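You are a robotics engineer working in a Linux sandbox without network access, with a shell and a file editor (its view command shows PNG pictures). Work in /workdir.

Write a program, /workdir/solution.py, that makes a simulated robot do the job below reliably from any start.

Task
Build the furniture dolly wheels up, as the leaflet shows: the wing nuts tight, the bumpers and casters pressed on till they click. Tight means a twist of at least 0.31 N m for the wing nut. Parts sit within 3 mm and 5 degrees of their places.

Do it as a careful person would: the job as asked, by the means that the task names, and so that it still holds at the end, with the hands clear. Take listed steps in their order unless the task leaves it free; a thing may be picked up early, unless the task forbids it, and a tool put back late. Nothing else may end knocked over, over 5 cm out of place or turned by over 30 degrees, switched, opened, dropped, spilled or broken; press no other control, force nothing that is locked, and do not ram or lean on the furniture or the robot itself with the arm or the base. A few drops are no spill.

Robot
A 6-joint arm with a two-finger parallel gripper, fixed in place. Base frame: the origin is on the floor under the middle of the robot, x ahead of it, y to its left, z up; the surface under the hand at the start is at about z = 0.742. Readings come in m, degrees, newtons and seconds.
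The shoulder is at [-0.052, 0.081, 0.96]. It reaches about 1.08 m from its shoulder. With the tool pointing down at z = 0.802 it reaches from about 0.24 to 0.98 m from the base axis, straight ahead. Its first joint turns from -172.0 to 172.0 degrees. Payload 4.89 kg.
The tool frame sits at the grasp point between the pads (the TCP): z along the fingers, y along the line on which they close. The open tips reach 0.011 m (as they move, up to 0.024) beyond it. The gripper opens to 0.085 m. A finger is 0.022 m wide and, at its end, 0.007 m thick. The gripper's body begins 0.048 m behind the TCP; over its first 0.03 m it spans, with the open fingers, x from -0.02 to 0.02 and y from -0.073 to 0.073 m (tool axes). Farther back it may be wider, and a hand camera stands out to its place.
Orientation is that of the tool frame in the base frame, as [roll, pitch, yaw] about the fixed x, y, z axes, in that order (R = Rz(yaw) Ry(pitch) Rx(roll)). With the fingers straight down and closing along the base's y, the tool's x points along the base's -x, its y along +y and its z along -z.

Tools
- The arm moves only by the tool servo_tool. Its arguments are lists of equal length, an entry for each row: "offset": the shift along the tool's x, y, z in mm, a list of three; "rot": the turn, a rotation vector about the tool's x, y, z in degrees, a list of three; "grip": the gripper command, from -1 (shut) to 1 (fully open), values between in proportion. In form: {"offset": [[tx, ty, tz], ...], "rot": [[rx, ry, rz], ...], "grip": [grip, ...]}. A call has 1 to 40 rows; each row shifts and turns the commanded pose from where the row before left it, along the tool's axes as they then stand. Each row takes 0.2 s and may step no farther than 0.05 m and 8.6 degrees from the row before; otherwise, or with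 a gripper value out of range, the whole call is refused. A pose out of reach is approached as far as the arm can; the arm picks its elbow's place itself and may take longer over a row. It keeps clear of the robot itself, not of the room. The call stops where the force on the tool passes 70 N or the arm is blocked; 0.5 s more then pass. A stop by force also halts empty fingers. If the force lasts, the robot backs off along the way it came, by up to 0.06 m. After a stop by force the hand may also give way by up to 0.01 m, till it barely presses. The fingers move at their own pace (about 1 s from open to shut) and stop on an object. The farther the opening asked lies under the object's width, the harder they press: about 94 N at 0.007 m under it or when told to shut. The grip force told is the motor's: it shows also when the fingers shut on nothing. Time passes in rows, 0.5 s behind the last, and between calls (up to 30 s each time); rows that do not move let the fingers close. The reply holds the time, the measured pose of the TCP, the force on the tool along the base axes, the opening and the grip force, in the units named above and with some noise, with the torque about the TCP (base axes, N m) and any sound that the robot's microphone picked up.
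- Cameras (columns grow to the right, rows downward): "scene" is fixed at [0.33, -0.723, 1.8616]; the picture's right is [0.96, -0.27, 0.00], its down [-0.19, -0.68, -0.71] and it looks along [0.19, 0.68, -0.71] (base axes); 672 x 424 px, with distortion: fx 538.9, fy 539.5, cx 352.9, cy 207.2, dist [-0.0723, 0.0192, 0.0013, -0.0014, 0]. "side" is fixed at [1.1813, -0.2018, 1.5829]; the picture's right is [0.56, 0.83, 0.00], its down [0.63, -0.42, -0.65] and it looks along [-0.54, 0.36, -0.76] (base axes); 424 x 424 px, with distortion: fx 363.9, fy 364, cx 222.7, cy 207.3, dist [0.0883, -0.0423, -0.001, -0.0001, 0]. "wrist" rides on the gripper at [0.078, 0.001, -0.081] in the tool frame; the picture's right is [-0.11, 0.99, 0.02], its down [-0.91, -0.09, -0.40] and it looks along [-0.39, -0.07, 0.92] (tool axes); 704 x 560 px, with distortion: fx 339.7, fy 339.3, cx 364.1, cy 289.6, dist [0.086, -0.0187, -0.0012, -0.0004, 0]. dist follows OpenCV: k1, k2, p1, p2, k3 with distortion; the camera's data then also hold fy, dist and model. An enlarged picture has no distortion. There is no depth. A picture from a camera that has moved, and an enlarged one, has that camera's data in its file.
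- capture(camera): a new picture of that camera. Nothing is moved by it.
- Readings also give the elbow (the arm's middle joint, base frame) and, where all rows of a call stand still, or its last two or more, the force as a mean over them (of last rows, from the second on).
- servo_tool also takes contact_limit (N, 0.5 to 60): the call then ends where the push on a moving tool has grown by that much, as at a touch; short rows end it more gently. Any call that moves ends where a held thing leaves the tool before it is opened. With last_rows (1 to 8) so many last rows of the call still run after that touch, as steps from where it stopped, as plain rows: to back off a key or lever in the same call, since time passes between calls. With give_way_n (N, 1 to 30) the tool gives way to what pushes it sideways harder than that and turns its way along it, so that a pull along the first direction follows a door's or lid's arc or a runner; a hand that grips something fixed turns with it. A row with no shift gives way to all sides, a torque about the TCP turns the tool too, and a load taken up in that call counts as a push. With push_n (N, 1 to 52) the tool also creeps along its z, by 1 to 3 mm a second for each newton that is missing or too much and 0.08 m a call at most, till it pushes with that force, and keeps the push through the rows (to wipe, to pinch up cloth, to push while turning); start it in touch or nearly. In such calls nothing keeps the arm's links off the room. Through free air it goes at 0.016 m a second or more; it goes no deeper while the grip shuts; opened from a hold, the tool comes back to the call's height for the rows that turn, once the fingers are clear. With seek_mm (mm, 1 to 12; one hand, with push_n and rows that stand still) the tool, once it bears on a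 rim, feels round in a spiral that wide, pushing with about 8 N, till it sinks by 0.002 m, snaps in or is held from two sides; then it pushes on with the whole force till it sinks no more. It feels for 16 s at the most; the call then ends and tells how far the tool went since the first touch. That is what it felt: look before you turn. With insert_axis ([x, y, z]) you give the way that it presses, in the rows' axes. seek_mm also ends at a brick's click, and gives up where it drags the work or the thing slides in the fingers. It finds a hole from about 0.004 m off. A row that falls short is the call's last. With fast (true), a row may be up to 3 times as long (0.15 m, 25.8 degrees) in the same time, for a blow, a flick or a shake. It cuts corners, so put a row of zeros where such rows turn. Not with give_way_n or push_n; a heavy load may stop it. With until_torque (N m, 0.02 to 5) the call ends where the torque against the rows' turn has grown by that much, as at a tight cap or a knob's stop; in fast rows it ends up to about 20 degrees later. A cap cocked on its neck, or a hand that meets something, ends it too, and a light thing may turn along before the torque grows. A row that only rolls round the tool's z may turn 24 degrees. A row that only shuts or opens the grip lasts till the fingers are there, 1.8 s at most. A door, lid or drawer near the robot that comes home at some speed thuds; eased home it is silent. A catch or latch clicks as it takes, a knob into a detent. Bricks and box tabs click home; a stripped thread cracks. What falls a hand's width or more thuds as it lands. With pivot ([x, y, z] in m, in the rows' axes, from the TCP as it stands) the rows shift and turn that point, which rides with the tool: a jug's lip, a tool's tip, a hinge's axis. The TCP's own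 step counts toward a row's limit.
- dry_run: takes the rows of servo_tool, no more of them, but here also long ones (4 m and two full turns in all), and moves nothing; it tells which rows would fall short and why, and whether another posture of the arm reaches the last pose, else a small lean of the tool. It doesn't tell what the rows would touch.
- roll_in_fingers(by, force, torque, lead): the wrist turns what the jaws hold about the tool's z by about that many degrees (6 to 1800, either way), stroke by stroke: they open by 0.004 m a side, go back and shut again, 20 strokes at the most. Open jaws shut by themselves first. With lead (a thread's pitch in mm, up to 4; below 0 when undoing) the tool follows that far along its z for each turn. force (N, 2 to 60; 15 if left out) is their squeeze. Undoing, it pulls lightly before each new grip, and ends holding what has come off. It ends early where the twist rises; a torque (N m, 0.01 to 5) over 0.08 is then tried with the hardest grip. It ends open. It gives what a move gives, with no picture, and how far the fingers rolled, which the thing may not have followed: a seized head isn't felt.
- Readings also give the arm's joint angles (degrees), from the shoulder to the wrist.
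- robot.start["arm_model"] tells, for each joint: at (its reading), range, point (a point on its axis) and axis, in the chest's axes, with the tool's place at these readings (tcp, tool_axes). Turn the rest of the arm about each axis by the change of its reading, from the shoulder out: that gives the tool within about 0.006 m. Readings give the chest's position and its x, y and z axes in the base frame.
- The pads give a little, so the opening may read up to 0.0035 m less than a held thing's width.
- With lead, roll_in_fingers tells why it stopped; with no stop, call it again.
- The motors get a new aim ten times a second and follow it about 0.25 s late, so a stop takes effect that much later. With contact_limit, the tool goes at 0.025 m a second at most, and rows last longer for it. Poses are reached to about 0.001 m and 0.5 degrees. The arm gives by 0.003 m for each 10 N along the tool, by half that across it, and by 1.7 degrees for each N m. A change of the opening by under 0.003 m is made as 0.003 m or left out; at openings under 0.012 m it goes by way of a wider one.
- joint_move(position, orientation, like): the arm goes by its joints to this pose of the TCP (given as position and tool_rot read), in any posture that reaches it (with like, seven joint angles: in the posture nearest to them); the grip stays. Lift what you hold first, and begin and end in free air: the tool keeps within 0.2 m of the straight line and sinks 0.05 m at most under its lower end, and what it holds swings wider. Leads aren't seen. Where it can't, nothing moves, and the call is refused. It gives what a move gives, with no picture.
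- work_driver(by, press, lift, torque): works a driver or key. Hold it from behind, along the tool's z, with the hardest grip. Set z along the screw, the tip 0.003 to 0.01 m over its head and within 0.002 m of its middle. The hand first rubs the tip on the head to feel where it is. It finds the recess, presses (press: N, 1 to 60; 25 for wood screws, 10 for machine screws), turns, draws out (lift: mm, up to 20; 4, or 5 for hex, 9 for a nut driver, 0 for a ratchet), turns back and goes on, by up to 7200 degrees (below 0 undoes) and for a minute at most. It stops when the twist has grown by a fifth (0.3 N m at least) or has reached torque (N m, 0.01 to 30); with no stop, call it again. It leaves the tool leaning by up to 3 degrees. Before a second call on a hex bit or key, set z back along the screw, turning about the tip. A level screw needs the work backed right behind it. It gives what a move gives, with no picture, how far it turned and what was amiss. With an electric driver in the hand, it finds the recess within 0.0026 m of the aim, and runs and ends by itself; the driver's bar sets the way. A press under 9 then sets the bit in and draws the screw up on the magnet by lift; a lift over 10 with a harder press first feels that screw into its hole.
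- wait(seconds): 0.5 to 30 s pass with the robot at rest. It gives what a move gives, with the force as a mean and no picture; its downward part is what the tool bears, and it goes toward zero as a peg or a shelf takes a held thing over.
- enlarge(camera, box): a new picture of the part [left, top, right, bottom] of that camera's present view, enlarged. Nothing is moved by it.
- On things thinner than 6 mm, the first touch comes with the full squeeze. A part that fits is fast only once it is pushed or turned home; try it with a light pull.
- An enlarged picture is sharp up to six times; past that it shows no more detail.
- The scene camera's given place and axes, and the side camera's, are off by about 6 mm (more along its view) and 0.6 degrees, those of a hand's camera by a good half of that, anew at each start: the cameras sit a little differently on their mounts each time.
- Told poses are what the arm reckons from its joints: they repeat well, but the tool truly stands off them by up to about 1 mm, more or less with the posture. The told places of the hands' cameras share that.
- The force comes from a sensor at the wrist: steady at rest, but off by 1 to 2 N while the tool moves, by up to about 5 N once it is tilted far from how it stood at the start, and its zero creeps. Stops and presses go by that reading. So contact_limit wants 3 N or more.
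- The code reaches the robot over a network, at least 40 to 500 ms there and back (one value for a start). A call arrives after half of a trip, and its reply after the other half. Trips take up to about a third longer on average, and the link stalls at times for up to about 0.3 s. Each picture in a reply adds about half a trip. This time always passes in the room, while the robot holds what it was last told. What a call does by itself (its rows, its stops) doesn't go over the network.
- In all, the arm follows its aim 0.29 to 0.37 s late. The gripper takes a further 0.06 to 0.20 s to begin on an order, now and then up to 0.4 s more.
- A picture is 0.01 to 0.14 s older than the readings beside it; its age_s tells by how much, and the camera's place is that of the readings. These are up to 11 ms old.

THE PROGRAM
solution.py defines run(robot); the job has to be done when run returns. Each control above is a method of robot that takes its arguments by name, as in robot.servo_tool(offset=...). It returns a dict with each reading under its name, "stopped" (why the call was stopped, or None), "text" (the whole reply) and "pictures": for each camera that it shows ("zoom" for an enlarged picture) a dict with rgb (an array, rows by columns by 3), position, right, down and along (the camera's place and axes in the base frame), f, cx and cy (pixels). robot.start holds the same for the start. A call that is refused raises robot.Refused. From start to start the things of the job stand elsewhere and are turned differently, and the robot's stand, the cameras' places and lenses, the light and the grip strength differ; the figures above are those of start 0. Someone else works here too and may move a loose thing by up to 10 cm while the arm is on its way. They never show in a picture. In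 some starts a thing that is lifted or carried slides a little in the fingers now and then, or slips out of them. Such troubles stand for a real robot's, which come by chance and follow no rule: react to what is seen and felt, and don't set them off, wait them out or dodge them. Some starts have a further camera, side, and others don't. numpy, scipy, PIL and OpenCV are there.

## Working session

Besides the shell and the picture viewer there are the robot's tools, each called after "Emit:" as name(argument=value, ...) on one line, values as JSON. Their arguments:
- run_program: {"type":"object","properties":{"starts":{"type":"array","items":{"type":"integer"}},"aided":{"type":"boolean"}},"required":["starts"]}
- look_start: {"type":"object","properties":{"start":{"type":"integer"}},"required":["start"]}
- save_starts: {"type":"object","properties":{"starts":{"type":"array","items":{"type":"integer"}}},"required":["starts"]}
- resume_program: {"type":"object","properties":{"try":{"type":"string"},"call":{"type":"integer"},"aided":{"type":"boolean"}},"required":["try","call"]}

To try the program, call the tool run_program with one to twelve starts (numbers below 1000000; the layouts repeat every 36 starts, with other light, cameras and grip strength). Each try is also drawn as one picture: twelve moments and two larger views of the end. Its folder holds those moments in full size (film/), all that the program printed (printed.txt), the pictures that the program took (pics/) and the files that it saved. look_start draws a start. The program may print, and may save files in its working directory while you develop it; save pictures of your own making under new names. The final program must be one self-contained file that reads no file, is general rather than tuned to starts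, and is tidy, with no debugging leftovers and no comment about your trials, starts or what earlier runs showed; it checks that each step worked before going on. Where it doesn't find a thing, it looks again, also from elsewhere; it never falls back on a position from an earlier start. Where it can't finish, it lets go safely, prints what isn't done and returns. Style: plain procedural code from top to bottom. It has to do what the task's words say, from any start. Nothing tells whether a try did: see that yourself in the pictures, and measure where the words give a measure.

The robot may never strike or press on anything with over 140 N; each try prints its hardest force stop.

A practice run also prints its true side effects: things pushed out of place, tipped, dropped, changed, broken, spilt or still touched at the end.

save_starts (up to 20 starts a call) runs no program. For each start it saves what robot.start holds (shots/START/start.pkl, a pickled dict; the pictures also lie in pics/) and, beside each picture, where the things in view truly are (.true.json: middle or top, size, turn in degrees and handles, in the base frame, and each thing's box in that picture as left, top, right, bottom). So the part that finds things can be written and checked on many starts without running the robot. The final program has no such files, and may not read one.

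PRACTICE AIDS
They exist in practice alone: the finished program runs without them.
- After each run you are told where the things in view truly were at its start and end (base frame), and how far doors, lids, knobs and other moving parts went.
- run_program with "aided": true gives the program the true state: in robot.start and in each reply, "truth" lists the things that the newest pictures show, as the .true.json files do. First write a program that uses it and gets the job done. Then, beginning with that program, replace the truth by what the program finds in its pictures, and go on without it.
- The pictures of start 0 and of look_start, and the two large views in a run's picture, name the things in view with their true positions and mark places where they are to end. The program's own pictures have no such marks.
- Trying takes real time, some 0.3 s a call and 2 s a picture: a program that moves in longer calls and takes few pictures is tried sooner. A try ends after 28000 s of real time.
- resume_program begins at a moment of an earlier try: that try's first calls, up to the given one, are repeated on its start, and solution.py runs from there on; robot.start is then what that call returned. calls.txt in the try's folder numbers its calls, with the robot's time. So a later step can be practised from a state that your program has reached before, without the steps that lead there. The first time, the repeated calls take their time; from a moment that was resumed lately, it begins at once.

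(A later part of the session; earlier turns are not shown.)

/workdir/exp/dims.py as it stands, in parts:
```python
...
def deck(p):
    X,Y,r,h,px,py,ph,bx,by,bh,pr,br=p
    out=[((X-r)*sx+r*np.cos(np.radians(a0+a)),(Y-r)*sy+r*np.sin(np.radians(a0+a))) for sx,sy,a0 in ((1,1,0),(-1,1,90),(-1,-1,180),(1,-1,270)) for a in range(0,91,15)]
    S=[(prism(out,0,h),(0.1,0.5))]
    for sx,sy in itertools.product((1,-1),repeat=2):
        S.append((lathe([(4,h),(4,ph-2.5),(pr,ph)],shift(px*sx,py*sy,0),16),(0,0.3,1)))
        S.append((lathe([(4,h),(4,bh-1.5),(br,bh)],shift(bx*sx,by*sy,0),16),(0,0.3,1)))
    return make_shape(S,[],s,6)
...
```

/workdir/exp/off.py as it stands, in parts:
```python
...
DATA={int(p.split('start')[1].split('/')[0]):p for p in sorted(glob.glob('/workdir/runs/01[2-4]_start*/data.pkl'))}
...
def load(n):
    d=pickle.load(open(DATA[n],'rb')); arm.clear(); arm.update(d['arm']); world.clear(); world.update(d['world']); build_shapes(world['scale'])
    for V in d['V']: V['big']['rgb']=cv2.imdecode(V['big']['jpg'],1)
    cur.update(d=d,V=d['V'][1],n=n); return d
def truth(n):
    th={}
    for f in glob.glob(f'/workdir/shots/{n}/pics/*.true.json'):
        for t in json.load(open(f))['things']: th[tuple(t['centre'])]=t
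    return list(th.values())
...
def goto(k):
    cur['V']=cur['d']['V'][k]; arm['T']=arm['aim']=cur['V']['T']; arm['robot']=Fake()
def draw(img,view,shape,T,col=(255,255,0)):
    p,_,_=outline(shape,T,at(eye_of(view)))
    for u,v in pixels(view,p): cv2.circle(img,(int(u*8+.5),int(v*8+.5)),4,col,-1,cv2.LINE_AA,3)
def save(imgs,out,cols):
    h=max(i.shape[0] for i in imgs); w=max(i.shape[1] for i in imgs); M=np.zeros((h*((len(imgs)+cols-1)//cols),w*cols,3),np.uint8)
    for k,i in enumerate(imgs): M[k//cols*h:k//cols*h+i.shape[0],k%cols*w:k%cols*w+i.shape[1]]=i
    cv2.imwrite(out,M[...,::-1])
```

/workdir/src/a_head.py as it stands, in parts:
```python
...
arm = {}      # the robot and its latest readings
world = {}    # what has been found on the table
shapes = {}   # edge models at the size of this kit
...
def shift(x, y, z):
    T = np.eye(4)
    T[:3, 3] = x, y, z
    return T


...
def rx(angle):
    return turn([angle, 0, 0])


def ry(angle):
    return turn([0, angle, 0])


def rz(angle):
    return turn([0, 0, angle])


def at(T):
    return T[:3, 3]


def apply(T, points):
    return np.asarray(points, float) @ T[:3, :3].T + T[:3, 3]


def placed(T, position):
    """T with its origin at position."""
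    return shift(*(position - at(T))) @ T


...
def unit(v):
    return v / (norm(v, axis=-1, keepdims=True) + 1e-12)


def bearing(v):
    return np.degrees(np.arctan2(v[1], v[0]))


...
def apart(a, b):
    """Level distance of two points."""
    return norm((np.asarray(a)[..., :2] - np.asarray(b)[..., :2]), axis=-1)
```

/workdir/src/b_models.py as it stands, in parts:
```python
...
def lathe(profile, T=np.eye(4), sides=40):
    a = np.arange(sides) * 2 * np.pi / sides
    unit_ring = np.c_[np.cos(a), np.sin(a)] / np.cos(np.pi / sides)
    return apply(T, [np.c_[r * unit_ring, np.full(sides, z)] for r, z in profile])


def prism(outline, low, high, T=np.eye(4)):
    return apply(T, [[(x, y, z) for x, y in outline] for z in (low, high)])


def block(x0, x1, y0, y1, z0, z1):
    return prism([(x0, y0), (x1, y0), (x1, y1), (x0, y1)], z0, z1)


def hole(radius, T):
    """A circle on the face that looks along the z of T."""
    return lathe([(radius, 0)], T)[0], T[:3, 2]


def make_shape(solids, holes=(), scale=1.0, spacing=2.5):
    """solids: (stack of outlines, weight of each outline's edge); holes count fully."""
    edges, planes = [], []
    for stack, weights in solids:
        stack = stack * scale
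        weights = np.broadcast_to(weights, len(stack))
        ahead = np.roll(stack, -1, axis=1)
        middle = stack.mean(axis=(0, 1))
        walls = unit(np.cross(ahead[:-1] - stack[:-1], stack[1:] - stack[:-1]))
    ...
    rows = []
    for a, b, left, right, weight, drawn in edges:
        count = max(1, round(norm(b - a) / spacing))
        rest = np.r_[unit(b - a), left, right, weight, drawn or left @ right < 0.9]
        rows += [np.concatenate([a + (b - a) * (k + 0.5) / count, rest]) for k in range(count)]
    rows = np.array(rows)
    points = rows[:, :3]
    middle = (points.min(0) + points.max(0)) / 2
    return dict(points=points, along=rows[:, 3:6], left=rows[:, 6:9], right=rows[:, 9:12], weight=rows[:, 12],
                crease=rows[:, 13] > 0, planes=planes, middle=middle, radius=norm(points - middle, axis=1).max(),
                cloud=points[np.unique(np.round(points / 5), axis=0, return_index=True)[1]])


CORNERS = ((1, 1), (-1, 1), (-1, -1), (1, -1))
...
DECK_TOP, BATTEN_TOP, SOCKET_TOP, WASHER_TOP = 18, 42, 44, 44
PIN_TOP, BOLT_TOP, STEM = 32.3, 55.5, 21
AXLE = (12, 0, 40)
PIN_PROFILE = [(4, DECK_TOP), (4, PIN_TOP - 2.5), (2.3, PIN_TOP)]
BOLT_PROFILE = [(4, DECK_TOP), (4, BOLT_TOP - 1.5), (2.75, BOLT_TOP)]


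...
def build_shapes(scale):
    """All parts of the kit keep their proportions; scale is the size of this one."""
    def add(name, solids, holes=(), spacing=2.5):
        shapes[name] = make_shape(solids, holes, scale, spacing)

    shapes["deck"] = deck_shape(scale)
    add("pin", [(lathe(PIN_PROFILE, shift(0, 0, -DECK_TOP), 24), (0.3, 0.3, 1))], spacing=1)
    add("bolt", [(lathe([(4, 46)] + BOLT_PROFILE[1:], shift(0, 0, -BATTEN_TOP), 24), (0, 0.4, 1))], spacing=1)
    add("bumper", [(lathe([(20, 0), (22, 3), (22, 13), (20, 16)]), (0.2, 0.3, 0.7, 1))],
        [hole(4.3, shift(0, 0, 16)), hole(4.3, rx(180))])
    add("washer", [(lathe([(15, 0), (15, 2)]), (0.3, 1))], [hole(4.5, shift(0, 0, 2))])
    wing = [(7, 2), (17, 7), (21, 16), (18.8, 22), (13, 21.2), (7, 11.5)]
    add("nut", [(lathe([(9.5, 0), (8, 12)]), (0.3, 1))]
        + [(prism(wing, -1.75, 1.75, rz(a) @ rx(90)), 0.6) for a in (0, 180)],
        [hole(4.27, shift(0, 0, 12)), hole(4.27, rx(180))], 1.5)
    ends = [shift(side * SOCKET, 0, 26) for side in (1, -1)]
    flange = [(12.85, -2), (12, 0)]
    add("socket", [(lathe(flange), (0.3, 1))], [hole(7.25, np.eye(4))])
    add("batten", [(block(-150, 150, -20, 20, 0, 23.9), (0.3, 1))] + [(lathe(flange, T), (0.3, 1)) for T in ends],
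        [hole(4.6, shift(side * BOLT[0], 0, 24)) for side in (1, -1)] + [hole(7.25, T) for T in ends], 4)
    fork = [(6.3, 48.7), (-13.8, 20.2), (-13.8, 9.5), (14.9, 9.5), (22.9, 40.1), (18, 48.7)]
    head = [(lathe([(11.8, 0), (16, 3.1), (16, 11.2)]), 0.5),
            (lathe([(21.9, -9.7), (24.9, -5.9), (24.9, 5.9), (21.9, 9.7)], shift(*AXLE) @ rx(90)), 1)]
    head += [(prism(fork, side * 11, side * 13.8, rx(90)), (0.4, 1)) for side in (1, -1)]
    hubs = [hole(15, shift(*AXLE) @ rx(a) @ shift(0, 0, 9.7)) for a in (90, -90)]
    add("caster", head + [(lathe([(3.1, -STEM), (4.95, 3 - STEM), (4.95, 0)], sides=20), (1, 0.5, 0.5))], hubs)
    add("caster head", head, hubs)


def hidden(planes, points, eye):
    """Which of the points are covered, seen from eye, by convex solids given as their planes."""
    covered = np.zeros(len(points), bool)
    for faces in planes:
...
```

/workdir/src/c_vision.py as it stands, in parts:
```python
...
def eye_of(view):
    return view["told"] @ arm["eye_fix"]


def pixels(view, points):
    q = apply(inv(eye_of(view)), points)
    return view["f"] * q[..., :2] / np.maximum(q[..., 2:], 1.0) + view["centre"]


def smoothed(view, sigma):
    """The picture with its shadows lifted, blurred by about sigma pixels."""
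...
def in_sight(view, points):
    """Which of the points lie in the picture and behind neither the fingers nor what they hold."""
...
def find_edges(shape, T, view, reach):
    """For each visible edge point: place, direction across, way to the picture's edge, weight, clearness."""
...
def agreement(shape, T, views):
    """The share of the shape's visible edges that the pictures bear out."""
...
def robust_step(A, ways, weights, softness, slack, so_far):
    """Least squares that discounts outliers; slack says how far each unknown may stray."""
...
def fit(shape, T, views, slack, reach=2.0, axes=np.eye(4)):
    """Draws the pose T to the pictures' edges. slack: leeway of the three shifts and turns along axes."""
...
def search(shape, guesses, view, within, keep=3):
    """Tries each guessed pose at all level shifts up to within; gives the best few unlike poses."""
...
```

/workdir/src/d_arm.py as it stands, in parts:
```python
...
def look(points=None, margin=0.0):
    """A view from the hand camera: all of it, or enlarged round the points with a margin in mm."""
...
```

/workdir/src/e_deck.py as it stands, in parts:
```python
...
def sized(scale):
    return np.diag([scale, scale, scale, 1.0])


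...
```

View /workdir/v/m.png

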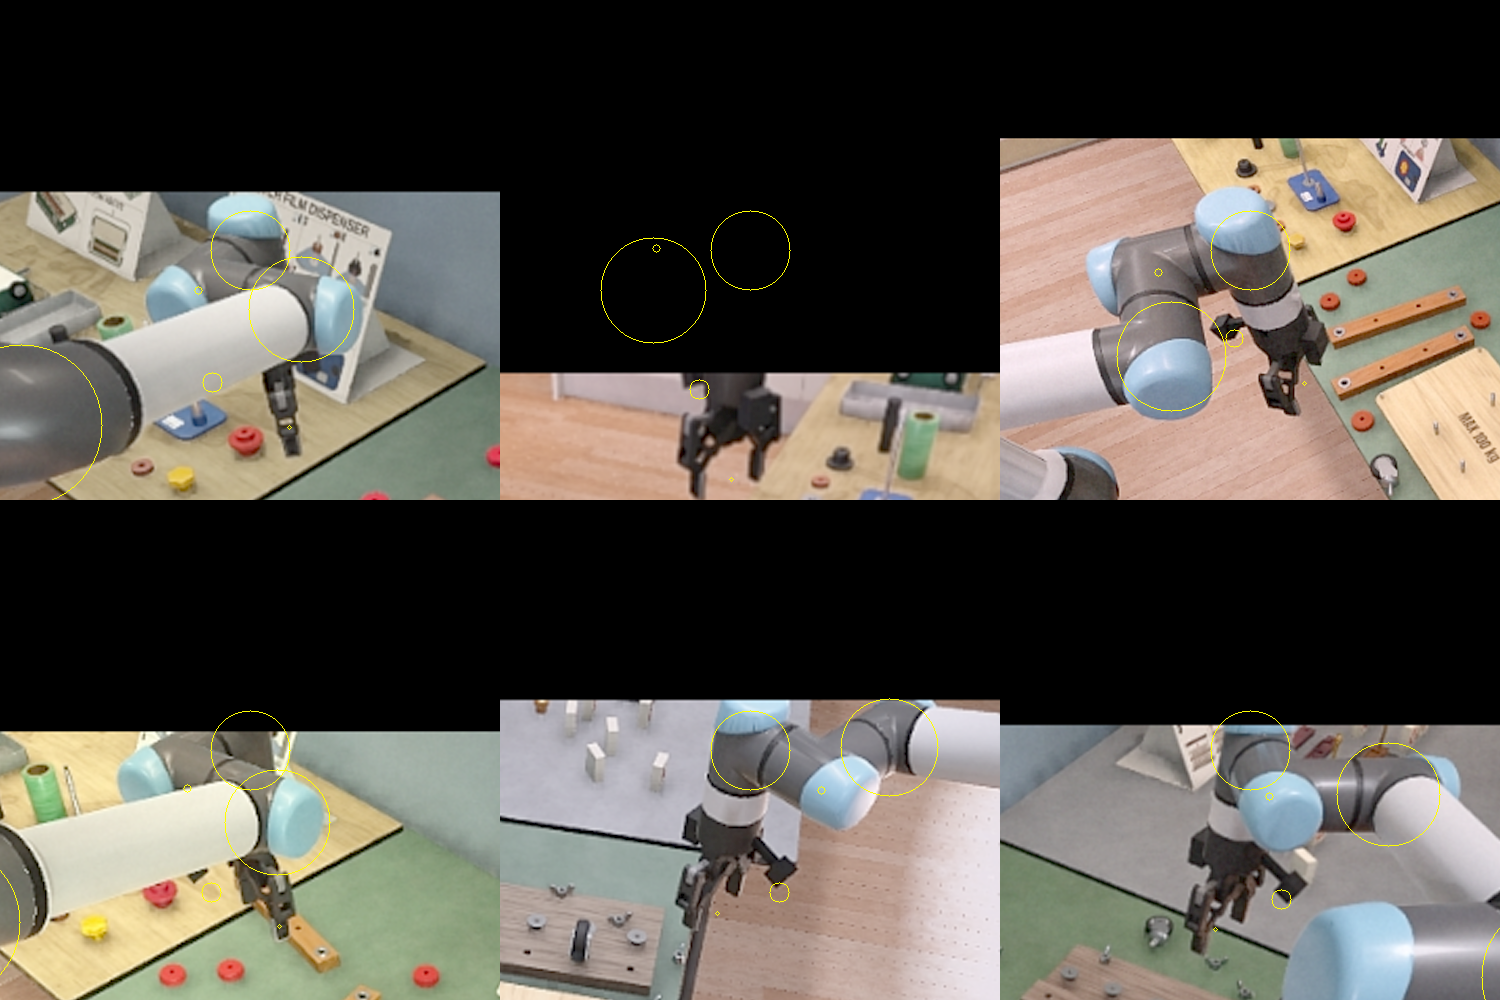

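```bash
cd /workdir && python3 - <<'EOF'
s=open('src/b_models.py').read()
s=s.replace('''def make_shape(solids''','''def skin(stack, spacing):
    """Points all over a solid's faces."""
    rings = [np.broadcast_to(stack[0].mean(0), stack[0].shape), *stack, np.broadcast_to(stack[-1].mean(0), stack[0].shape)]
    points = []
    for a, b in zip(rings, rings[1:]):
        layers = np.linspace(a, b, int(norm(b - a, axis=1).max() / spacing) + 2)
        for here, ahead in zip(layers.swapaxes(0, 1), np.roll(layers, -1, 1).swapaxes(0, 1)):
            points.append(np.linspace(here, ahead, int(norm(ahead - here, axis=1).max() / spacing) + 2).reshape(-1, 3))
    return np.vstack(points)


def make_shape(solids''')
s=s.replace('''    return dict(points=points, along''','''    cloud = np.vstack([points[rows[:, 13] > 0]] + [skin(stack * scale, spacing) for stack, _ in solids])
    return dict(points=points, along''')
s=s.replace('''cloud=points[np.unique(np.round(points / 5), axis=0, return_index=True)[1]])''','''cloud=cloud[np.unique(np.round(cloud / max(spacing, 3.5)), axis=0, return_index=True)[1]])''')
s=s.replace('''    add("caster head", head, hubs)
''','''    add("caster head", head, hubs)
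    add("rack", [(block(-107, 92, -154, 154, 0, RACK_BOARD), (0.3, 1)), (block(-107, -47, -154, 154, 8, RACK_BAR), (0.2, 0.7))]
        + [(lathe([(7, RACK_BOARD), (7, RACK_POST)], shift(0, y, 0), 16), 0) for y in RACK_ROW],
        [hole(5.5, shift(RACK_HOLES, y, RACK_BAR)) for y in RACK_ROW], 5)
    shapes["leaflet"] = make_shape([(prism([(0, 0), (170, 0), (144, 268)], -214, 214, rz(90) @ rx(90)), 1)], spacing=10)
''')
s=s.replace('''AXLE = (12, 0, 40)
''','''AXLE = (12, 0, 40)
RACK_BOARD, RACK_POST, RACK_BAR = 8, 20, 24         # heights on the rack that holds washers and casters
RACK_HOLES, RACK_ROW = -76.5, (-120, -40, 40, 120)
''')
open('src/b_models.py','w').write(s)
EOF
cat > /tmp/t.py <<'EOF'
exec(open('/workdir/exp/off.py').read())
im=[]
face=make_shape([(prism([(0, 0), (2, 0), (146, 267),(144,268)], -214, 214, rz(90) @ rx(90)), 1)], spacing=10)
for n in sorted(DATA):
    t0=time.time(); d=load(n); t1=time.time(); goto(1); v=look(); D=world['deck']
    G=[D@shift(0,260,0)@rz(a)@sized(k) for a in range(-30,31,3) for k in (.85,.88,.91,.94,.97,1,1.03,1.06,1.09,1.12)]
    R=[fit(face,T,[v],(20,20,0,0,0,5),12) for T in search(face,G,v,180,4)]
    T,sc=max(R,key=lambda r:r[1]); L=inv(D)@T
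    print(n,at(L),round(bearing(L[:3,0]),1),norm(T[:3,0]).round(2),round(world['scale'],3),[round(float(r[1]),2) for r in R],round(t1-t0,1),round(time.time()-t1,1))
    I=v['rgb'].copy(); draw(I,v,face,T,(255,0,255)); im.append(I[::-1,::-1][:330,100:600])
save(im,'/workdir/v/m.png',3)
EOF
python3 /tmp/t.py
```

```text
0 [ 53.2  290.79   0.  ] -6.1 1.03 1.037 [0.19, 0.11, 0.69, 0.19] 0.3 0.1
1 [-10.11 273.72  -0.  ] 0.9 0.94 1.016 [0.58, 0.31, 0.73, 0.21] 0.3 0.1
2 [ 36.9  265.59   0.  ] -0.6 0.85 1.081 [0.48, 0.37, 0.69, 0.56] 0.3 0.1
3 [ 10.9  262.92   0.  ] 2.8 0.97 1.059 [0.46, 0.72, 0.59, 0.34] 0.2 0.1
4 [-32.24 265.16  -0.  ] 9.6 1.0 1.005 [0.32, 0.63, 0.34, 0.53] 0.3 0.1
5 [-75.96 266.52   0.  ] 0.3 0.88 1.024 [0.76, 0.43, 0.47, 0.52] 0.3 0.1
6 [ 50.2  264.11   0.  ] -5.0 0.97 0.962 [0.88, 0.23, 0.66, 0.67] 0.2 0.1
7 [-105.12  232.58    0.  ] 5.2 0.97 0.923 [0.88, 0.67, 0.66, 0.48] 0.3 0.1
8 [-53.39 274.63  -0.  ] -10.2 1.03 1.01 [0.34, 0.92, 0.71, 0.45] 0.3 0.1
9 [ 13.7  353.64   0.  ] -3.7 0.94 1.027 [0.42, 0.42, 0.21, 0.31] 0.3 0.1
10 [ 82.13 265.11   0.  ] -0.7 1.06 1.005 [0.36, 0.29, 0.73, 0.32] 0.3 0.1
14 [ 33.69 481.5   -0.  ] -0.8 0.85 1.075 [0.32, 0.39, 0.43, 0.5] 0.3 0.1
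```

View /workdir/v/m.png

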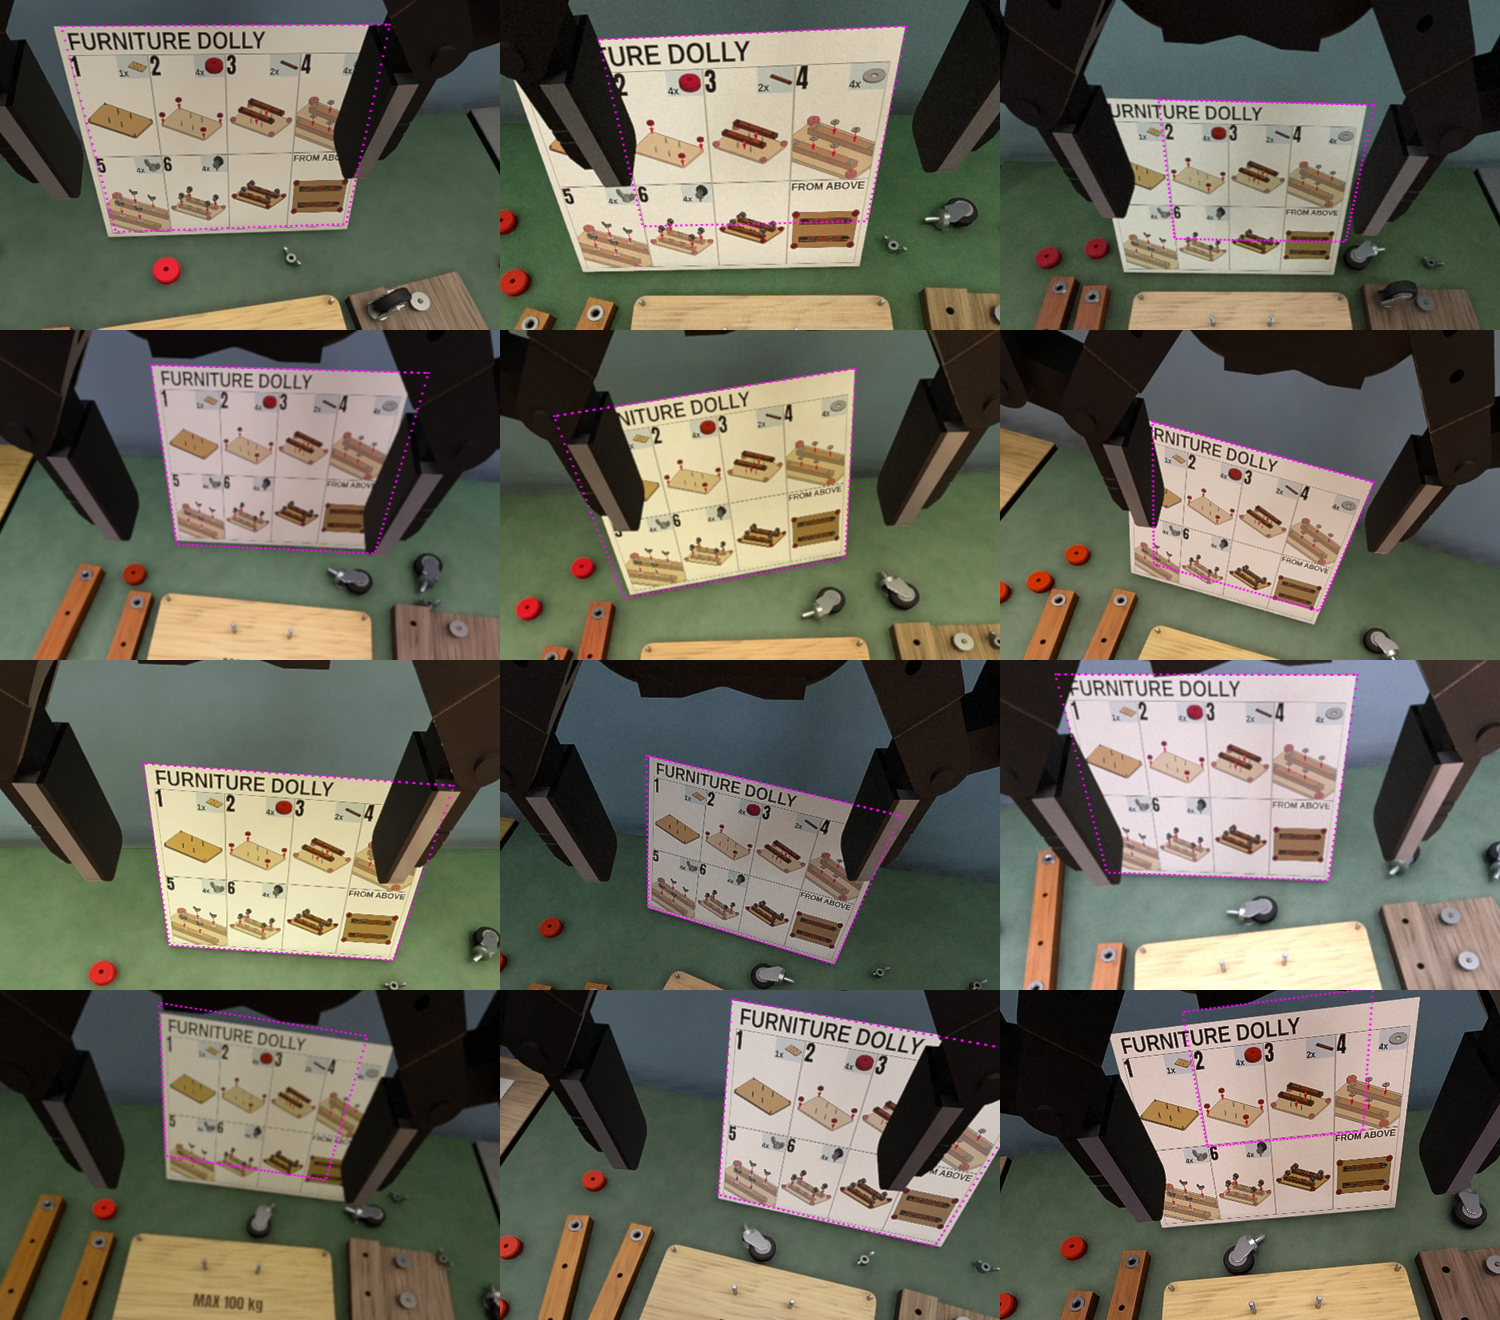

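```bash
cd /workdir && cat > /tmp/t.py <<'EOF'
exec(open('/workdir/exp/off.py').read())
im=[]
face=make_shape([(prism([(0, 0), (0.5, 0), (141.5, 261),(141,261)], -209, 209, rz(90) @ rx(90)), 1)], spacing=10)
def frame(g):
    up=unit(np.array([0,141,261.])); c=np.array([[-209-g,0,0]-g*up,[209+g,0,0]-g*up,[209+g,141,261]+g*up,[-209-g,141,261]+g*up])
    return np.linspace(c,np.roll(c,-1,0),7)[1:-1].reshape(-1,3)
for n in sorted(DATA):
    d=load(n); t1=time.process_time(); D=world['deck']; vs=[]
    for k in range(3): goto(k); vs.append(look())
    g=apply(D,np.mgrid[-250:251:7,140:400:5,0:1].reshape(3,-1).T); best=(-9,None)
    B=[cv2.GaussianBlur(np.log(v['rgb'][...,0]+10.),(0,0),1.2).astype(np.float32) for v in vs]
    for a in range(-30,31,2):
        R=(D@rz(a))[:3,:3]; tot=0
        for v,b in zip(vs,B):
            i,o=(cv2.remap(b,pixels(v,g[:,None]+frame(m)@R.T).astype(np.float32),None,cv2.INTER_LINEAR,borderValue=np.nan) for m in (-5,7))
            tot=tot+np.clip(np.nan_to_num(i-o),-.6,.6).mean(1)
        if tot.max()>best[0]: best=(tot.max(),placed(D@rz(a),g[tot.argmax()]))
    T,sc=fit(face,best[1],vs,(20,20,0,0,0,5),8); T0=T; sc0=sc
    so=np.zeros(7)
    for span in np.geomspace(12,3,6):
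        p,ac,w,wt,cl=(np.concatenate(c) for c in zip(*[find_edges(face,T,v,span) for v in vs]))
        q=apply(inv(T),p); a=ac@T[:3,:3]
        st=robust_step(np.c_[a,np.radians(np.cross(q,a)[:,2]),a*q],w,wt*cl,span/2,np.array([20,20,3,5,.1,.2,.1]),so); so+=st
        T=T@shift(*st[:3])@rz(st[3])@np.diag(np.r_[1+st[4:],1])
    L=inv(D)@T
    print(n,at(L),round(bearing(L[:3,0]),1),norm(T[:3,:3],axis=0)*[209,141,261],round(world['scale'],3),round(best[0],2),round(sc0,2),round(agreement(face,T,vs),2),round(time.process_time()-t1,1))
    v=vs[1]; I=v['rgb'].copy(); draw(I,v,face,T0,(255,0,255)); im.append(I[::-1,::-1][:330,100:600])
save(im,'/workdir/v/m.png',3)
EOF
python3 /tmp/t.py
```

```text
0 [ 40.92 282.18   2.32] -5.4 [208.29 122.31 267.11] 1.037 0.79 0.49 0.52 0.7
1 [-48.53 184.96   3.95] 0.6 [205.5  132.04 268.86] 1.016 0.7 0.4 0.56 0.7
2 [-15.27 184.83  -2.98] -0.6 [209.88 146.66 267.81] 1.081 0.79 0.55 0.72 0.7
3 [  0.54 273.36  -2.16] 2.7 [204.97 158.31 255.48] 1.059 0.86 0.44 0.76 0.7
4 [-24.82 269.97  -0.33] 10.2 [209.24 145.67 264.62] 1.005 0.9 0.58 0.73 0.7
5 [-110.27  229.13    5.53] 0.1 [208.26 143.52 246.37] 1.024 0.77 0.4 0.87 0.6
6 [ 50.74 261.     6.62] -4.7 [202.62 138.37 257.06] 0.962 0.98 0.64 0.88 0.6
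7 [-105.01  231.47    2.95] 5.5 [208.   150.37 250.42] 0.923 0.87 0.6 0.7 0.7
8 [-65.11 281.65  -0.5 ] -11.6 [209.39 152.63 262.82] 1.01 0.52 0.52 0.55 0.7
9 [ 28.09 291.76   1.03] -2.2 [201.9  157.88 256.24] 1.027 0.83 0.48 0.61 0.6
10 [ 87.51 261.57   1.07] 0.8 [211.68 160.62 250.69] 1.005 0.75 0.54 0.71 0.7
14 [  9.18 272.04  -0.25] -0.7 [209.92 133.05 265.41] 1.075 0.63 0.56 0.66 0.7
```

```bash
cd /workdir && python3 - <<'EOF'
s=open('src/b_models.py').read()
s=s.replace('''prism([(0, 0), (170, 0), (144, 268)], -214, 214, rz(90) @ rx(90)), 1)], spacing=10)''','''prism([(0, 0), (280, 0), (170, 272), (120, 272)], -218, 218, rz(90) @ rx(90)), 1)],
                                   spacing=10)''')
open('src/b_models.py','w').write(s)
EOF
cat > src/f_survey.py <<'EOF'

# ---------------------------------------------------------------- finding the other things

KIT = {"bumper": 4, "batten": 2, "washer": 4, "nut": 4, "caster": 4}


def tint(view, points):
    """Colour without brightness at these points, and which of them are in sight."""
    uv = pixels(view, points).astype(np.float32)
    colour = np.log(cv2.remap(smoothed(view, 1.3), uv[None], None, cv2.INTER_LINEAR, borderMode=cv2.BORDER_REPLICATE)[0])
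    return colour - colour.mean(1, keepdims=True), in_sight(view, points)


def ring(middle, radii):
    return lathe([(r, 0) for r in radii], shift(middle[0], middle[1], world["level"])).reshape(-1, 3)


def bare_share(view, points):
    """The share of the points that show the colour of the table top."""
    colour, seen = tint(view, points)
    return np.mean(seen & (norm(colour - world["tint"], axis=1) < 0.02 + 0.4 * norm(world["tint"])))


def ground(point):
    """The height of what lies under a point: the table, the rack or the deck."""
    s = world["scale"]
    x, y, _ = apply(inv(world["deck"]), point) / s
    height = DECK_TOP if abs(x) < 190 and abs(y) < 125 else 0
    if "rack" in world:
        x, y, _ = apply(inv(world["rack"]), point) / s
        if -107 < x < 92 and abs(y) < 154:
            height = RACK_BAR if x < -47 else RACK_BOARD
    return world["level"] + height * s


def rack_seats(kind):
    """The poses in which the rack holds this kind of part."""
    if "rack" not in world or kind not in ("washer", "caster"):
        return []
    x, z = (0, RACK_POST) if kind == "washer" else (RACK_HOLES, RACK_BAR)
    return [world["rack"] @ shift(*np.array([x, y, z]) * world["scale"]) for y in RACK_ROW]


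def rest_poses(kind):
    """The ways in which a part lies on a level top, with its middle over the origin."""
    faces, yaws = [np.eye(4)], {"batten": range(0, 180, 2), "nut": range(0, 180, 12), "caster": range(0, 360, 10)}
    if kind == "caster":
        faces = [shift(0, 0, 16.5 * world["scale"]) @ ry(-1) @ rx(side * 93) for side in (1, -1)]
    poses = [rz(yaw) @ face for face in faces for yaw in yaws.get(kind, [0])]
    return [shift(*-apply(T, shapes[kind]["middle"])[:2], 0) @ T for T in poses]


def spot(kind, view, middle, within, keep=3):
    """Parts of a kind that rest round middle in a view, as (pose, score), the best first."""
    shape, eye, found = shapes[kind], at(eye_of(view)), []
    for T in search(shape, [shift(*middle[:2], world["level"]) @ T for T in rest_poses(kind)], view, within, keep):
        ray = eye - apply(T, shape["middle"])
        T = shift(*ray / ray[2] * (ground(apply(T, shape["middle"])) - world["level"])) @ T
        if not any(apart(at(T), at(seat)) < 20 for seat in rack_seats(kind)):
            lean = 2 * (kind == "caster")
            found.append(fit(shape, T, [view], (3, 3, 0, lean, lean, 8), 1 + shape["radius"] / 30))
    for seat in rack_seats(kind):
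        if abs(at(seat) - middle)[:2].max() < within:
            shape = shapes["caster head" if kind == "caster" else kind]
            guesses = [seat @ rz(yaw) for yaw in range(0, 360, 10 if kind == "caster" else 360)]
            found += [fit(shape, T, [view], (2, 2, 0, 1, 1, 8), 2) for T in search(shape, guesses, view, 5, 2)]
    return sorted(found, key=lambda result: -result[1])


def find_leaflet(views):
    """The leaflet is a bright board that leans back, somewhere behind the deck."""
    places = apply(world["deck"], np.mgrid[-300:301:7, 130:420:5, 0:1].reshape(3, -1).T)
    brightness = [np.log(smoothed(view, 1.2)[..., 0]) for view in views]
    results = []
    for yaw, lean in itertools.product(range(-30, 31, 2), (26, 31)):
        T, contrast = placed(world["deck"], np.zeros(3)) @ rz(yaw), 0
        for sign, grow in ((1, -5), (-1, 7)):
            corners = np.array([(x * (207 + grow), 0, 148 + z * (148 + grow)) for x, z in CORNERS])
            rim = apply(T @ rx(-lean), np.linspace(corners, np.roll(corners, -1, 0), 7)[1:-1].reshape(-1, 3))
            for view, picture in zip(views, brightness):
                uv = pixels(view, places[:, None] + rim).astype(np.float32)
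                contrast += sign * cv2.remap(picture, uv, None, cv2.INTER_LINEAR, borderMode=cv2.BORDER_REPLICATE).mean(1)
        results.append((contrast.max() / len(views), placed(T, places[contrast.argmax()])))
    contrast, T = max(results, key=lambda result: result[0])
    print("leaflet", contrast, at(inv(world["deck"]) @ T))
    if contrast > 0.06:
        world["leaflet"] = T


def find_rack(view):
    shape, below = shapes["rack"], np.r_[at(view["tool"])[:2], world["level"]]
    guesses = [shift(*below) @ rz(yaw) for yaw in range(0, 360, 2)]
    found = [fit(shape, T, [view], (8, 8, 0, 0, 0, 3), 6) for T in search(shape, guesses, view, 320, 4)]
    print("rack", [round(float(f[1]), 2) for f in found])
    for T, score in found:
        if score > world.get("rack score", 0.5):
            world["rack"], world["rack score"] = T, score

EOF
cat > /tmp/t.py <<'EOF'
exec(open('/workdir/exp/off.py').read())
NAMES={'caster batten':'batten','washer':'washer','corner bumper':'bumper','wing nut':'nut','caster':'caster'}
for n in sorted(DATA):
    d=load(n); t1=time.process_time(); D=world['deck']; vs=[]
    for k in range(3): goto(k); vs.append(look())
    c,seen=tint(vs[1],apply(D@sized(1.12),shapes['deck']['points'][shapes['deck']['points'][:,2]<1])); world['tint']=np.median(c[seen],0)
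    print('=====',n,world['tint']); find_leaflet(vs)
    for v in vs: find_rack(v)
    F=[]
    for k in range(3):
        F+=[('batten',T,sc,k) for T,sc in spot('batten',vs[k],at(vs[k]['tool']),350)]
    nt=0
    for m in apply(D,np.mgrid[-750:751:150,-300:451:150,0:1].reshape(3,-1).T):
        R=ring(m,(30,60,90)); k=min(range(3),key=lambda k:apart(m,at(vs[k]['told']))-400*in_sight(vs[k],R).mean())
        if bare_share(vs[k],R)<0.05 and not (ground(m)>world['level']) or apart(m,arm['base'])>1150: continue
        goto(k); v=look(m,135); nt+=1
        for kind in ('bumper','washer','nut','caster'): F+=[(kind,T,sc,k) for T,sc in spot(kind,v,m,95)]
    for kind in KIT:
        K=[]
        for f in sorted([f for f in F if f[0]==kind],key=lambda f:-f[2]):
            c=apply(f[1],shapes[kind]['middle'])
            if not any(apart(c,o[0])<25 for o in K): K.append((c,f[2],bare_share(vs[f[3]],ring(c,[shapes[kind]['radius']+8]))))
        tr=[np.array(t['centre'])*1000 for t in truth(n) if NAMES[t['name']]==kind]
        print(kind,' '.join('%.2f(%s,%.1f)'%(sc,'%.0f'%min(norm(c-t) for t in tr) if min(norm(c-t) for t in tr)<30 else '-',b) for c,sc,b in K[:KIT[kind]+2]))
    print(nt,time.process_time()-t1)
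EOF
python3 /tmp/t.py
```

```text
===== 0 [-0.    0.05 -0.05]
leaflet 0.18782806 [ 43. 285.   0.]
rack [0.31, 0.4, 0.35, 0.21]
rack [0.21, 0.34, 0.32, 0.35]
rack [0.23, 0.24, 0.27, 0.25]
bumper 0.98(1,0.6) 0.89(1,0.7) 0.86(1,0.6) 0.49(-,0.1) 0.43(-,0.0) 0.40(-,0.0)
batten 0.75(18,0.3) 0.67(13,0.3) 0.44(-,0.1) 0.32(-,0.3)
washer 0.51(24,0.0) 0.49(-,0.3) 0.47(22,0.0) 0.47(22,0.0) 0.46(-,0.0) 0.46(-,0.0)
nut 0.88(1,1.0) 0.86(1,1.0) 0.85(-,1.0) 0.69(1,1.0) 0.41(-,0.3) 0.40(-,0.0)
caster 0.65(12,0.5) 0.40(-,0.1) 0.34(-,0.0) 0.29(-,0.2) 0.29(-,0.5) 0.28(-,0.3)
44 19.704141493
===== 1 [-0.   0.1 -0.1]
leaflet 0.19542854 [-48. 185.   0.]
rack [0.43, 0.36, 0.34, 0.48]
rack [0.36, 0.28, 0.35, 0.31]
rack [0.28, 0.24, 0.23, 0.23]
bumper 0.96(1,0.8) 0.94(1,0.7) 0.92(0,0.7) 0.86(1,0.7) 0.44(-,0.0) 0.40(-,1.0)
batten 0.61(17,0.6) 0.58(3,0.6) 0.35(-,0.1) 0.34(-,0.4)
washer 0.52(-,0.0) 0.50(21,0.0) 0.49(-,0.0) 0.47(21,0.0) 0.47(20,0.0) 0.47(-,0.3)
nut 0.85(0,1.0) 0.83(-,1.0) 0.79(1,1.0) 0.71(1,1.0) 0.42(-,0.0) 0.42(-,0.1)
caster 0.90(10,0.5) 0.72(-,0.8) 0.50(-,0.4) 0.39(-,0.2) 0.36(-,0.6) 0.34(-,0.3)
37 17.235372538
===== 2 [-0.    0.07 -0.07]
leaflet 0.1916275 [-20. 190.   0.]
rack [0.36, 0.38, 0.31, 0.22]
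rack [0.31, 0.28, 0.33, 0.34]
rack [0.38, 0.23, 0.32, 0.22]
bumper 0.94(1,0.8) 0.90(1,0.8) 0.79(1,0.5) 0.74(1,0.6) 0.42(-,0.0) 0.41(-,0.0)
batten 0.71(8,0.6) 0.64(6,0.6) 0.40(-,0.6) 0.39(-,0.0)
washer 0.57(26,0.1) 0.51(24,0.0) 0.50(-,0.0) 0.50(23,0.0) 0.49(-,0.0) 0.48(22,0.0)
nut 0.81(1,1.0) 0.80(9,0.0) 0.78(-,0.3) 0.54(1,1.0) 0.39(-,0.0) 0.38(-,0.0)
caster 0.72(12,0.8) 0.41(-,0.6) 0.35(-,0.3) 0.31(-,0.0) 0.30(-,0.3) 0.30(27,0.3)
33 15.230596765000001
===== 3 [-0.01  0.05 -0.04]
leaflet 0.23724525 [-13. 270.   0.]
rack [0.52, 0.39, 0.51, 0.41]
rack [0.3, 0.43, 0.24, 0.26]
rack [0.32, 0.34, 0.32, 0.26]
bumper 0.92(2,0.9) 0.75(2,1.0) 0.73(2,0.7) 0.71(2,1.0) 0.46(-,0.0) 0.42(-,0.0)
batten 0.73(11,0.5) 0.66(1,0.5) 0.42(-,0.2) 0.40(30,0.7)
washer 0.99(2,0.0) 0.92(1,0.0) 0.91(2,0.0) 0.88(2,0.0) 0.53(-,0.0) 0.52(-,0.0)
nut 0.89(1,0.8) 0.66(1,1.0) 0.62(1,1.0) 0.44(-,0.0) 0.42(-,0.0) 0.40(-,0.0)
caster 0.87(12,0.6) 0.65(-,1.0) 0.65(10,1.0) 0.65(10,1.0) 0.35(-,0.0) 0.35(-,0.3)
35 15.751625244000003
===== 4 [ 0.03  0.06 -0.09]
leaflet 0.21515799 [-34. 270.   0.]
rack [0.66, 0.54, 0.5, 0.44]
rack [0.35, 0.5, 0.37, 0.3]
rack [0.29, 0.26, 0.26, 0.23]
bumper 0.89(0,0.7) 0.87(1,0.7) 0.85(1,0.6) 0.80(1,0.6) 0.46(-,1.0) 0.43(-,0.4)
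batten 0.79(7,0.9) 0.74(9,0.7) 0.40(-,0.7) 0.37(-,0.6)
washer 0.92(1,0.2) 0.51(-,0.7) 0.47(-,0.8) 0.47(-,1.0) 0.44(-,1.0) 0.42(-,0.8)
nut 0.88(1,0.6) 0.87(2,1.0) 0.86(1,0.0) 0.86(-,1.0) 0.42(-,1.0) 0.38(-,1.0)
caster 0.86(11,1.0) 0.86(11,0.9) 0.78(-,0.9) 0.77(11,1.0) 0.39(-,0.8) 0.33(-,0.8)
46 20.007705273
===== 5 [ 0.02  0.05 -0.07]
leaflet 0.21349478 [-104.  230.    0.]
rack [0.48, 0.44, 0.59, 0.36]
rack [0.49, 0.38, 0.43, 0.41]
rack [0.27, 0.28, 0.31, 0.36]
bumper 1.00(0,1.0) 0.88(0,0.5) 0.80(1,0.7) 0.78(1,0.7) 0.43(-,0.4) 0.41(-,0.2)
batten 0.74(10,0.5) 0.71(3,0.8) 0.54(-,0.8) 0.39(-,0.5)
washer 0.50(-,0.0) 0.50(22,0.0) 0.49(-,0.1) 0.49(-,0.0) 0.47(21,0.0) 0.47(21,0.0)
nut 0.92(1,1.0) 0.85(1,1.0) 0.84(9,0.4) 0.79(-,1.0) 0.46(-,0.0) 0.45(-,0.0)
caster 0.86(12,1.0) 0.79(12,0.1) 0.78(-,0.9) 0.76(11,0.6) 0.45(-,1.0) 0.44(-,0.9)
44 19.553103902999993
===== 6 [ 0.02  0.08 -0.1 ]
leaflet 0.21623547 [ 57. 265.   0.]
rack [0.61, 0.68, 0.48, 0.46]
rack [0.53, 0.28, 0.38, 0.37]
rack [0.26, 0.28, 0.33, 0.24]
bumper 0.91(2,1.0) 0.86(2,0.7) 0.85(1,0.8) 0.83(2,0.8) 0.49(-,0.9) 0.42(-,0.0)
batten 0.90(3,0.4) 0.72(6,0.6) 0.38(29,0.7) 0.34(-,0.2)
washer 0.58(22,0.0) 0.52(-,0.6) 0.50(-,0.1) 0.50(-,0.5) 0.49(20,0.0) 0.49(-,0.5)
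nut 0.90(-,1.0) 0.83(1,0.7) 0.73(9,0.0) 0.71(1,1.0) 0.44(-,1.0) 0.42(-,0.8)
caster 0.88(-,1.0) 0.80(11,0.9) 0.73(12,0.9) 0.37(-,0.8) 0.34(-,0.6) 0.33(-,0.7)
47 19.649527395000007
===== 7 [-0.02  0.06 -0.04]
leaflet 0.2137305 [-104.  235.    0.]
rack [0.54, 0.4, 0.4, 0.28]
rack [0.33, 0.37, 0.32, 0.26]
rack [0.27, 0.39, 0.34, 0.24]
bumper 0.94(2,0.7) 0.92(1,0.7) 0.92(2,0.6) 0.84(2,0.6) 0.47(-,0.0) 0.45(-,0.0)
batten 0.68(19,0.5) 0.64(9,0.7) 0.36(-,0.5) 0.35(-,0.3)
washer 0.49(-,0.0) 0.49(-,0.0) 0.48(-,0.0) 0.47(-,0.0) 0.45(-,0.0) 0.45(-,0.0)
nut 0.90(2,1.0) 0.82(-,1.0) 0.79(2,1.0) 0.69(1,1.0) 0.45(-,0.0) 0.45(-,0.0)
caster 0.85(-,1.0) 0.84(11,1.0) 0.69(13,0.3) 0.61(7,0.1) 0.59(26,0.4) 0.41(-,0.9)
43 17.957815737999994
===== 8 [-0.02  0.02  0.  ]
leaflet 0.15790303 [ 29. 300.   0.]
rack [0.44, 0.45, 0.29, 0.22]
rack [0.35, 0.34, 0.32, 0.26]
rack [0.23, 0.19, 0.26, 0.22]
bumper 0.86(1,1.0) 0.83(1,0.7) 0.82(1,0.6) 0.71(1,0.7) 0.41(-,0.0) 0.40(-,0.0)
batten 0.57(14,0.5) 0.54(20,0.6) 0.38(-,0.1) 0.34(-,0.2)
washer 0.58(25,0.0) 0.57(24,0.0) 0.49(22,0.0) 0.47(21,0.0) 0.46(-,0.1) 0.43(-,0.1)
nut 0.92(1,0.8) 0.78(9,0.3) 0.73(-,0.0) 0.68(1,0.7) 0.41(-,0.0) 0.41(-,0.0)
caster 0.76(11,0.7) 0.56(-,0.8) 0.36(-,0.3) 0.31(-,0.3) 0.27(-,0.4) 0.26(-,0.5)
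34 15.441094894999992
===== 9 [ 0.04  0.07 -0.11]
leaflet 0.24189155 [ 22. 305.   0.]
rack [0.37, 0.49, 0.32, 0.36]
rack [0.37, 0.24, 0.29, 0.28]
rack [0.22, 0.21, 0.32, 0.27]
bumper 0.68(1,0.6) 0.68(1,1.0) 0.65(0,0.6) 0.64(1,0.6) 0.42(-,0.0) 0.40(-,0.3)
batten 0.50(10,0.7) 0.43(11,0.5) 0.42(17,0.4) 0.35(-,0.3)
washer 0.53(26,0.0) 0.51(-,0.8) 0.50(-,0.8) 0.48(-,0.7) 0.47(-,0.6) 0.47(22,0.0)
nut 0.59(-,0.5) 0.54(1,1.0) 0.49(1,1.0) 0.43(-,0.8) 0.43(-,0.6) 0.40(1,0.5)
caster 0.82(12,0.6) 0.82(-,0.7) 0.62(12,0.9) 0.43(11,0.4) 0.32(-,0.8) 0.31(-,0.8)
38 16.713810048
===== 10 [-0.01  0.03 -0.03]
leaflet 0.18645509 [ 64. 265.   0.]
rack [0.51, 0.29, 0.36, 0.53]
rack [0.5, 0.29, 0.34, 0.33]
rack [0.22, 0.23, 0.32, 0.38]
bumper 0.95(1,0.7) 0.94(2,0.5) 0.94(1,0.6) 0.91(1,0.7) 0.43(-,0.0) 0.39(-,0.5)
batten 0.63(7,0.6) 0.62(9,0.4) 0.51(-,0.7) 0.38(-,0.1)
washer 0.60(22,0.0) 0.50(21,0.0) 0.48(-,0.0) 0.47(-,0.0) 0.47(-,0.0) 0.47(21,0.0)
nut 0.86(1,1.0) 0.84(1,1.0) 0.83(1,1.0) 0.42(-,0.2) 0.41(-,0.5) 0.39(-,0.0)
caster 0.87(-,0.7) 0.85(10,0.9) 0.85(11,0.6) 0.71(10,0.2) 0.41(-,0.3) 0.37(-,0.5)
38 16.980025686000005
===== 14 [ 0.01  0.03 -0.05]
leaflet 0.25729164 [ 22. 310.   0.]
rack [0.49, 0.34, 0.37, 0.34]
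rack [0.36, 0.42, 0.29, 0.32]
rack [0.26, 0.3, 0.27, 0.45]
bumper 0.98(1,0.7) 0.95(1,0.6) 0.94(0,0.6) 0.90(1,0.7) 0.43(-,0.0) 0.43(-,0.0)
batten 0.64(3,0.8) 0.63(8,0.6) 0.40(-,0.2) 0.38(-,0.1)
washer 0.63(24,0.0) 0.58(-,0.0) 0.55(-,0.0) 0.52(26,0.0) 0.50(23,0.0) 0.50(-,0.0)
nut 0.87(1,1.0) 0.87(9,0.0) 0.82(-,0.0) 0.70(11,0.6) 0.43(-,0.0) 0.42(-,0.0)
caster 0.89(-,0.7) 0.86(11,0.7) 0.84(13,1.0) 0.43(-,0.3) 0.41(-,0.1) 0.41(-,0.0)
39 16.816588085000006
```

```bash
cd /workdir && cat > /tmp/t2.py <<'EOF'
exec(open('/workdir/exp/off.py').read())
im=[]
for n in (9,8,0):
    d=load(n); goto(0)
    W=np.array([t['centre'] for t in truth(n) if t['name']=='washer'])*1000
    T=shift(*W.mean(0)[:2],world['level'])@rz(bearing(W[3]-W[0])-90)
    v=look(apply(T,shapes['rack']['cloud']),10); T,sc=fit(shapes['rack'],T,[v],(3,3,0,0,0,1),3); print(sc)
    I=v['rgb'].copy(); draw(I,v,shapes['rack'],T); im.append(I)
d=load(9); goto(0)
t=[np.array(t['centre'])*1000 for t in truth(9) if t['name']=='wing nut']
im.append(look(t[2],70)['rgb'])
save(im,'/workdir/v/m.png',2)
EOF
python3 /tmp/t2.py
```

```text
0.9057540111771981
0.8014795073605447
0.7431084757975767
```

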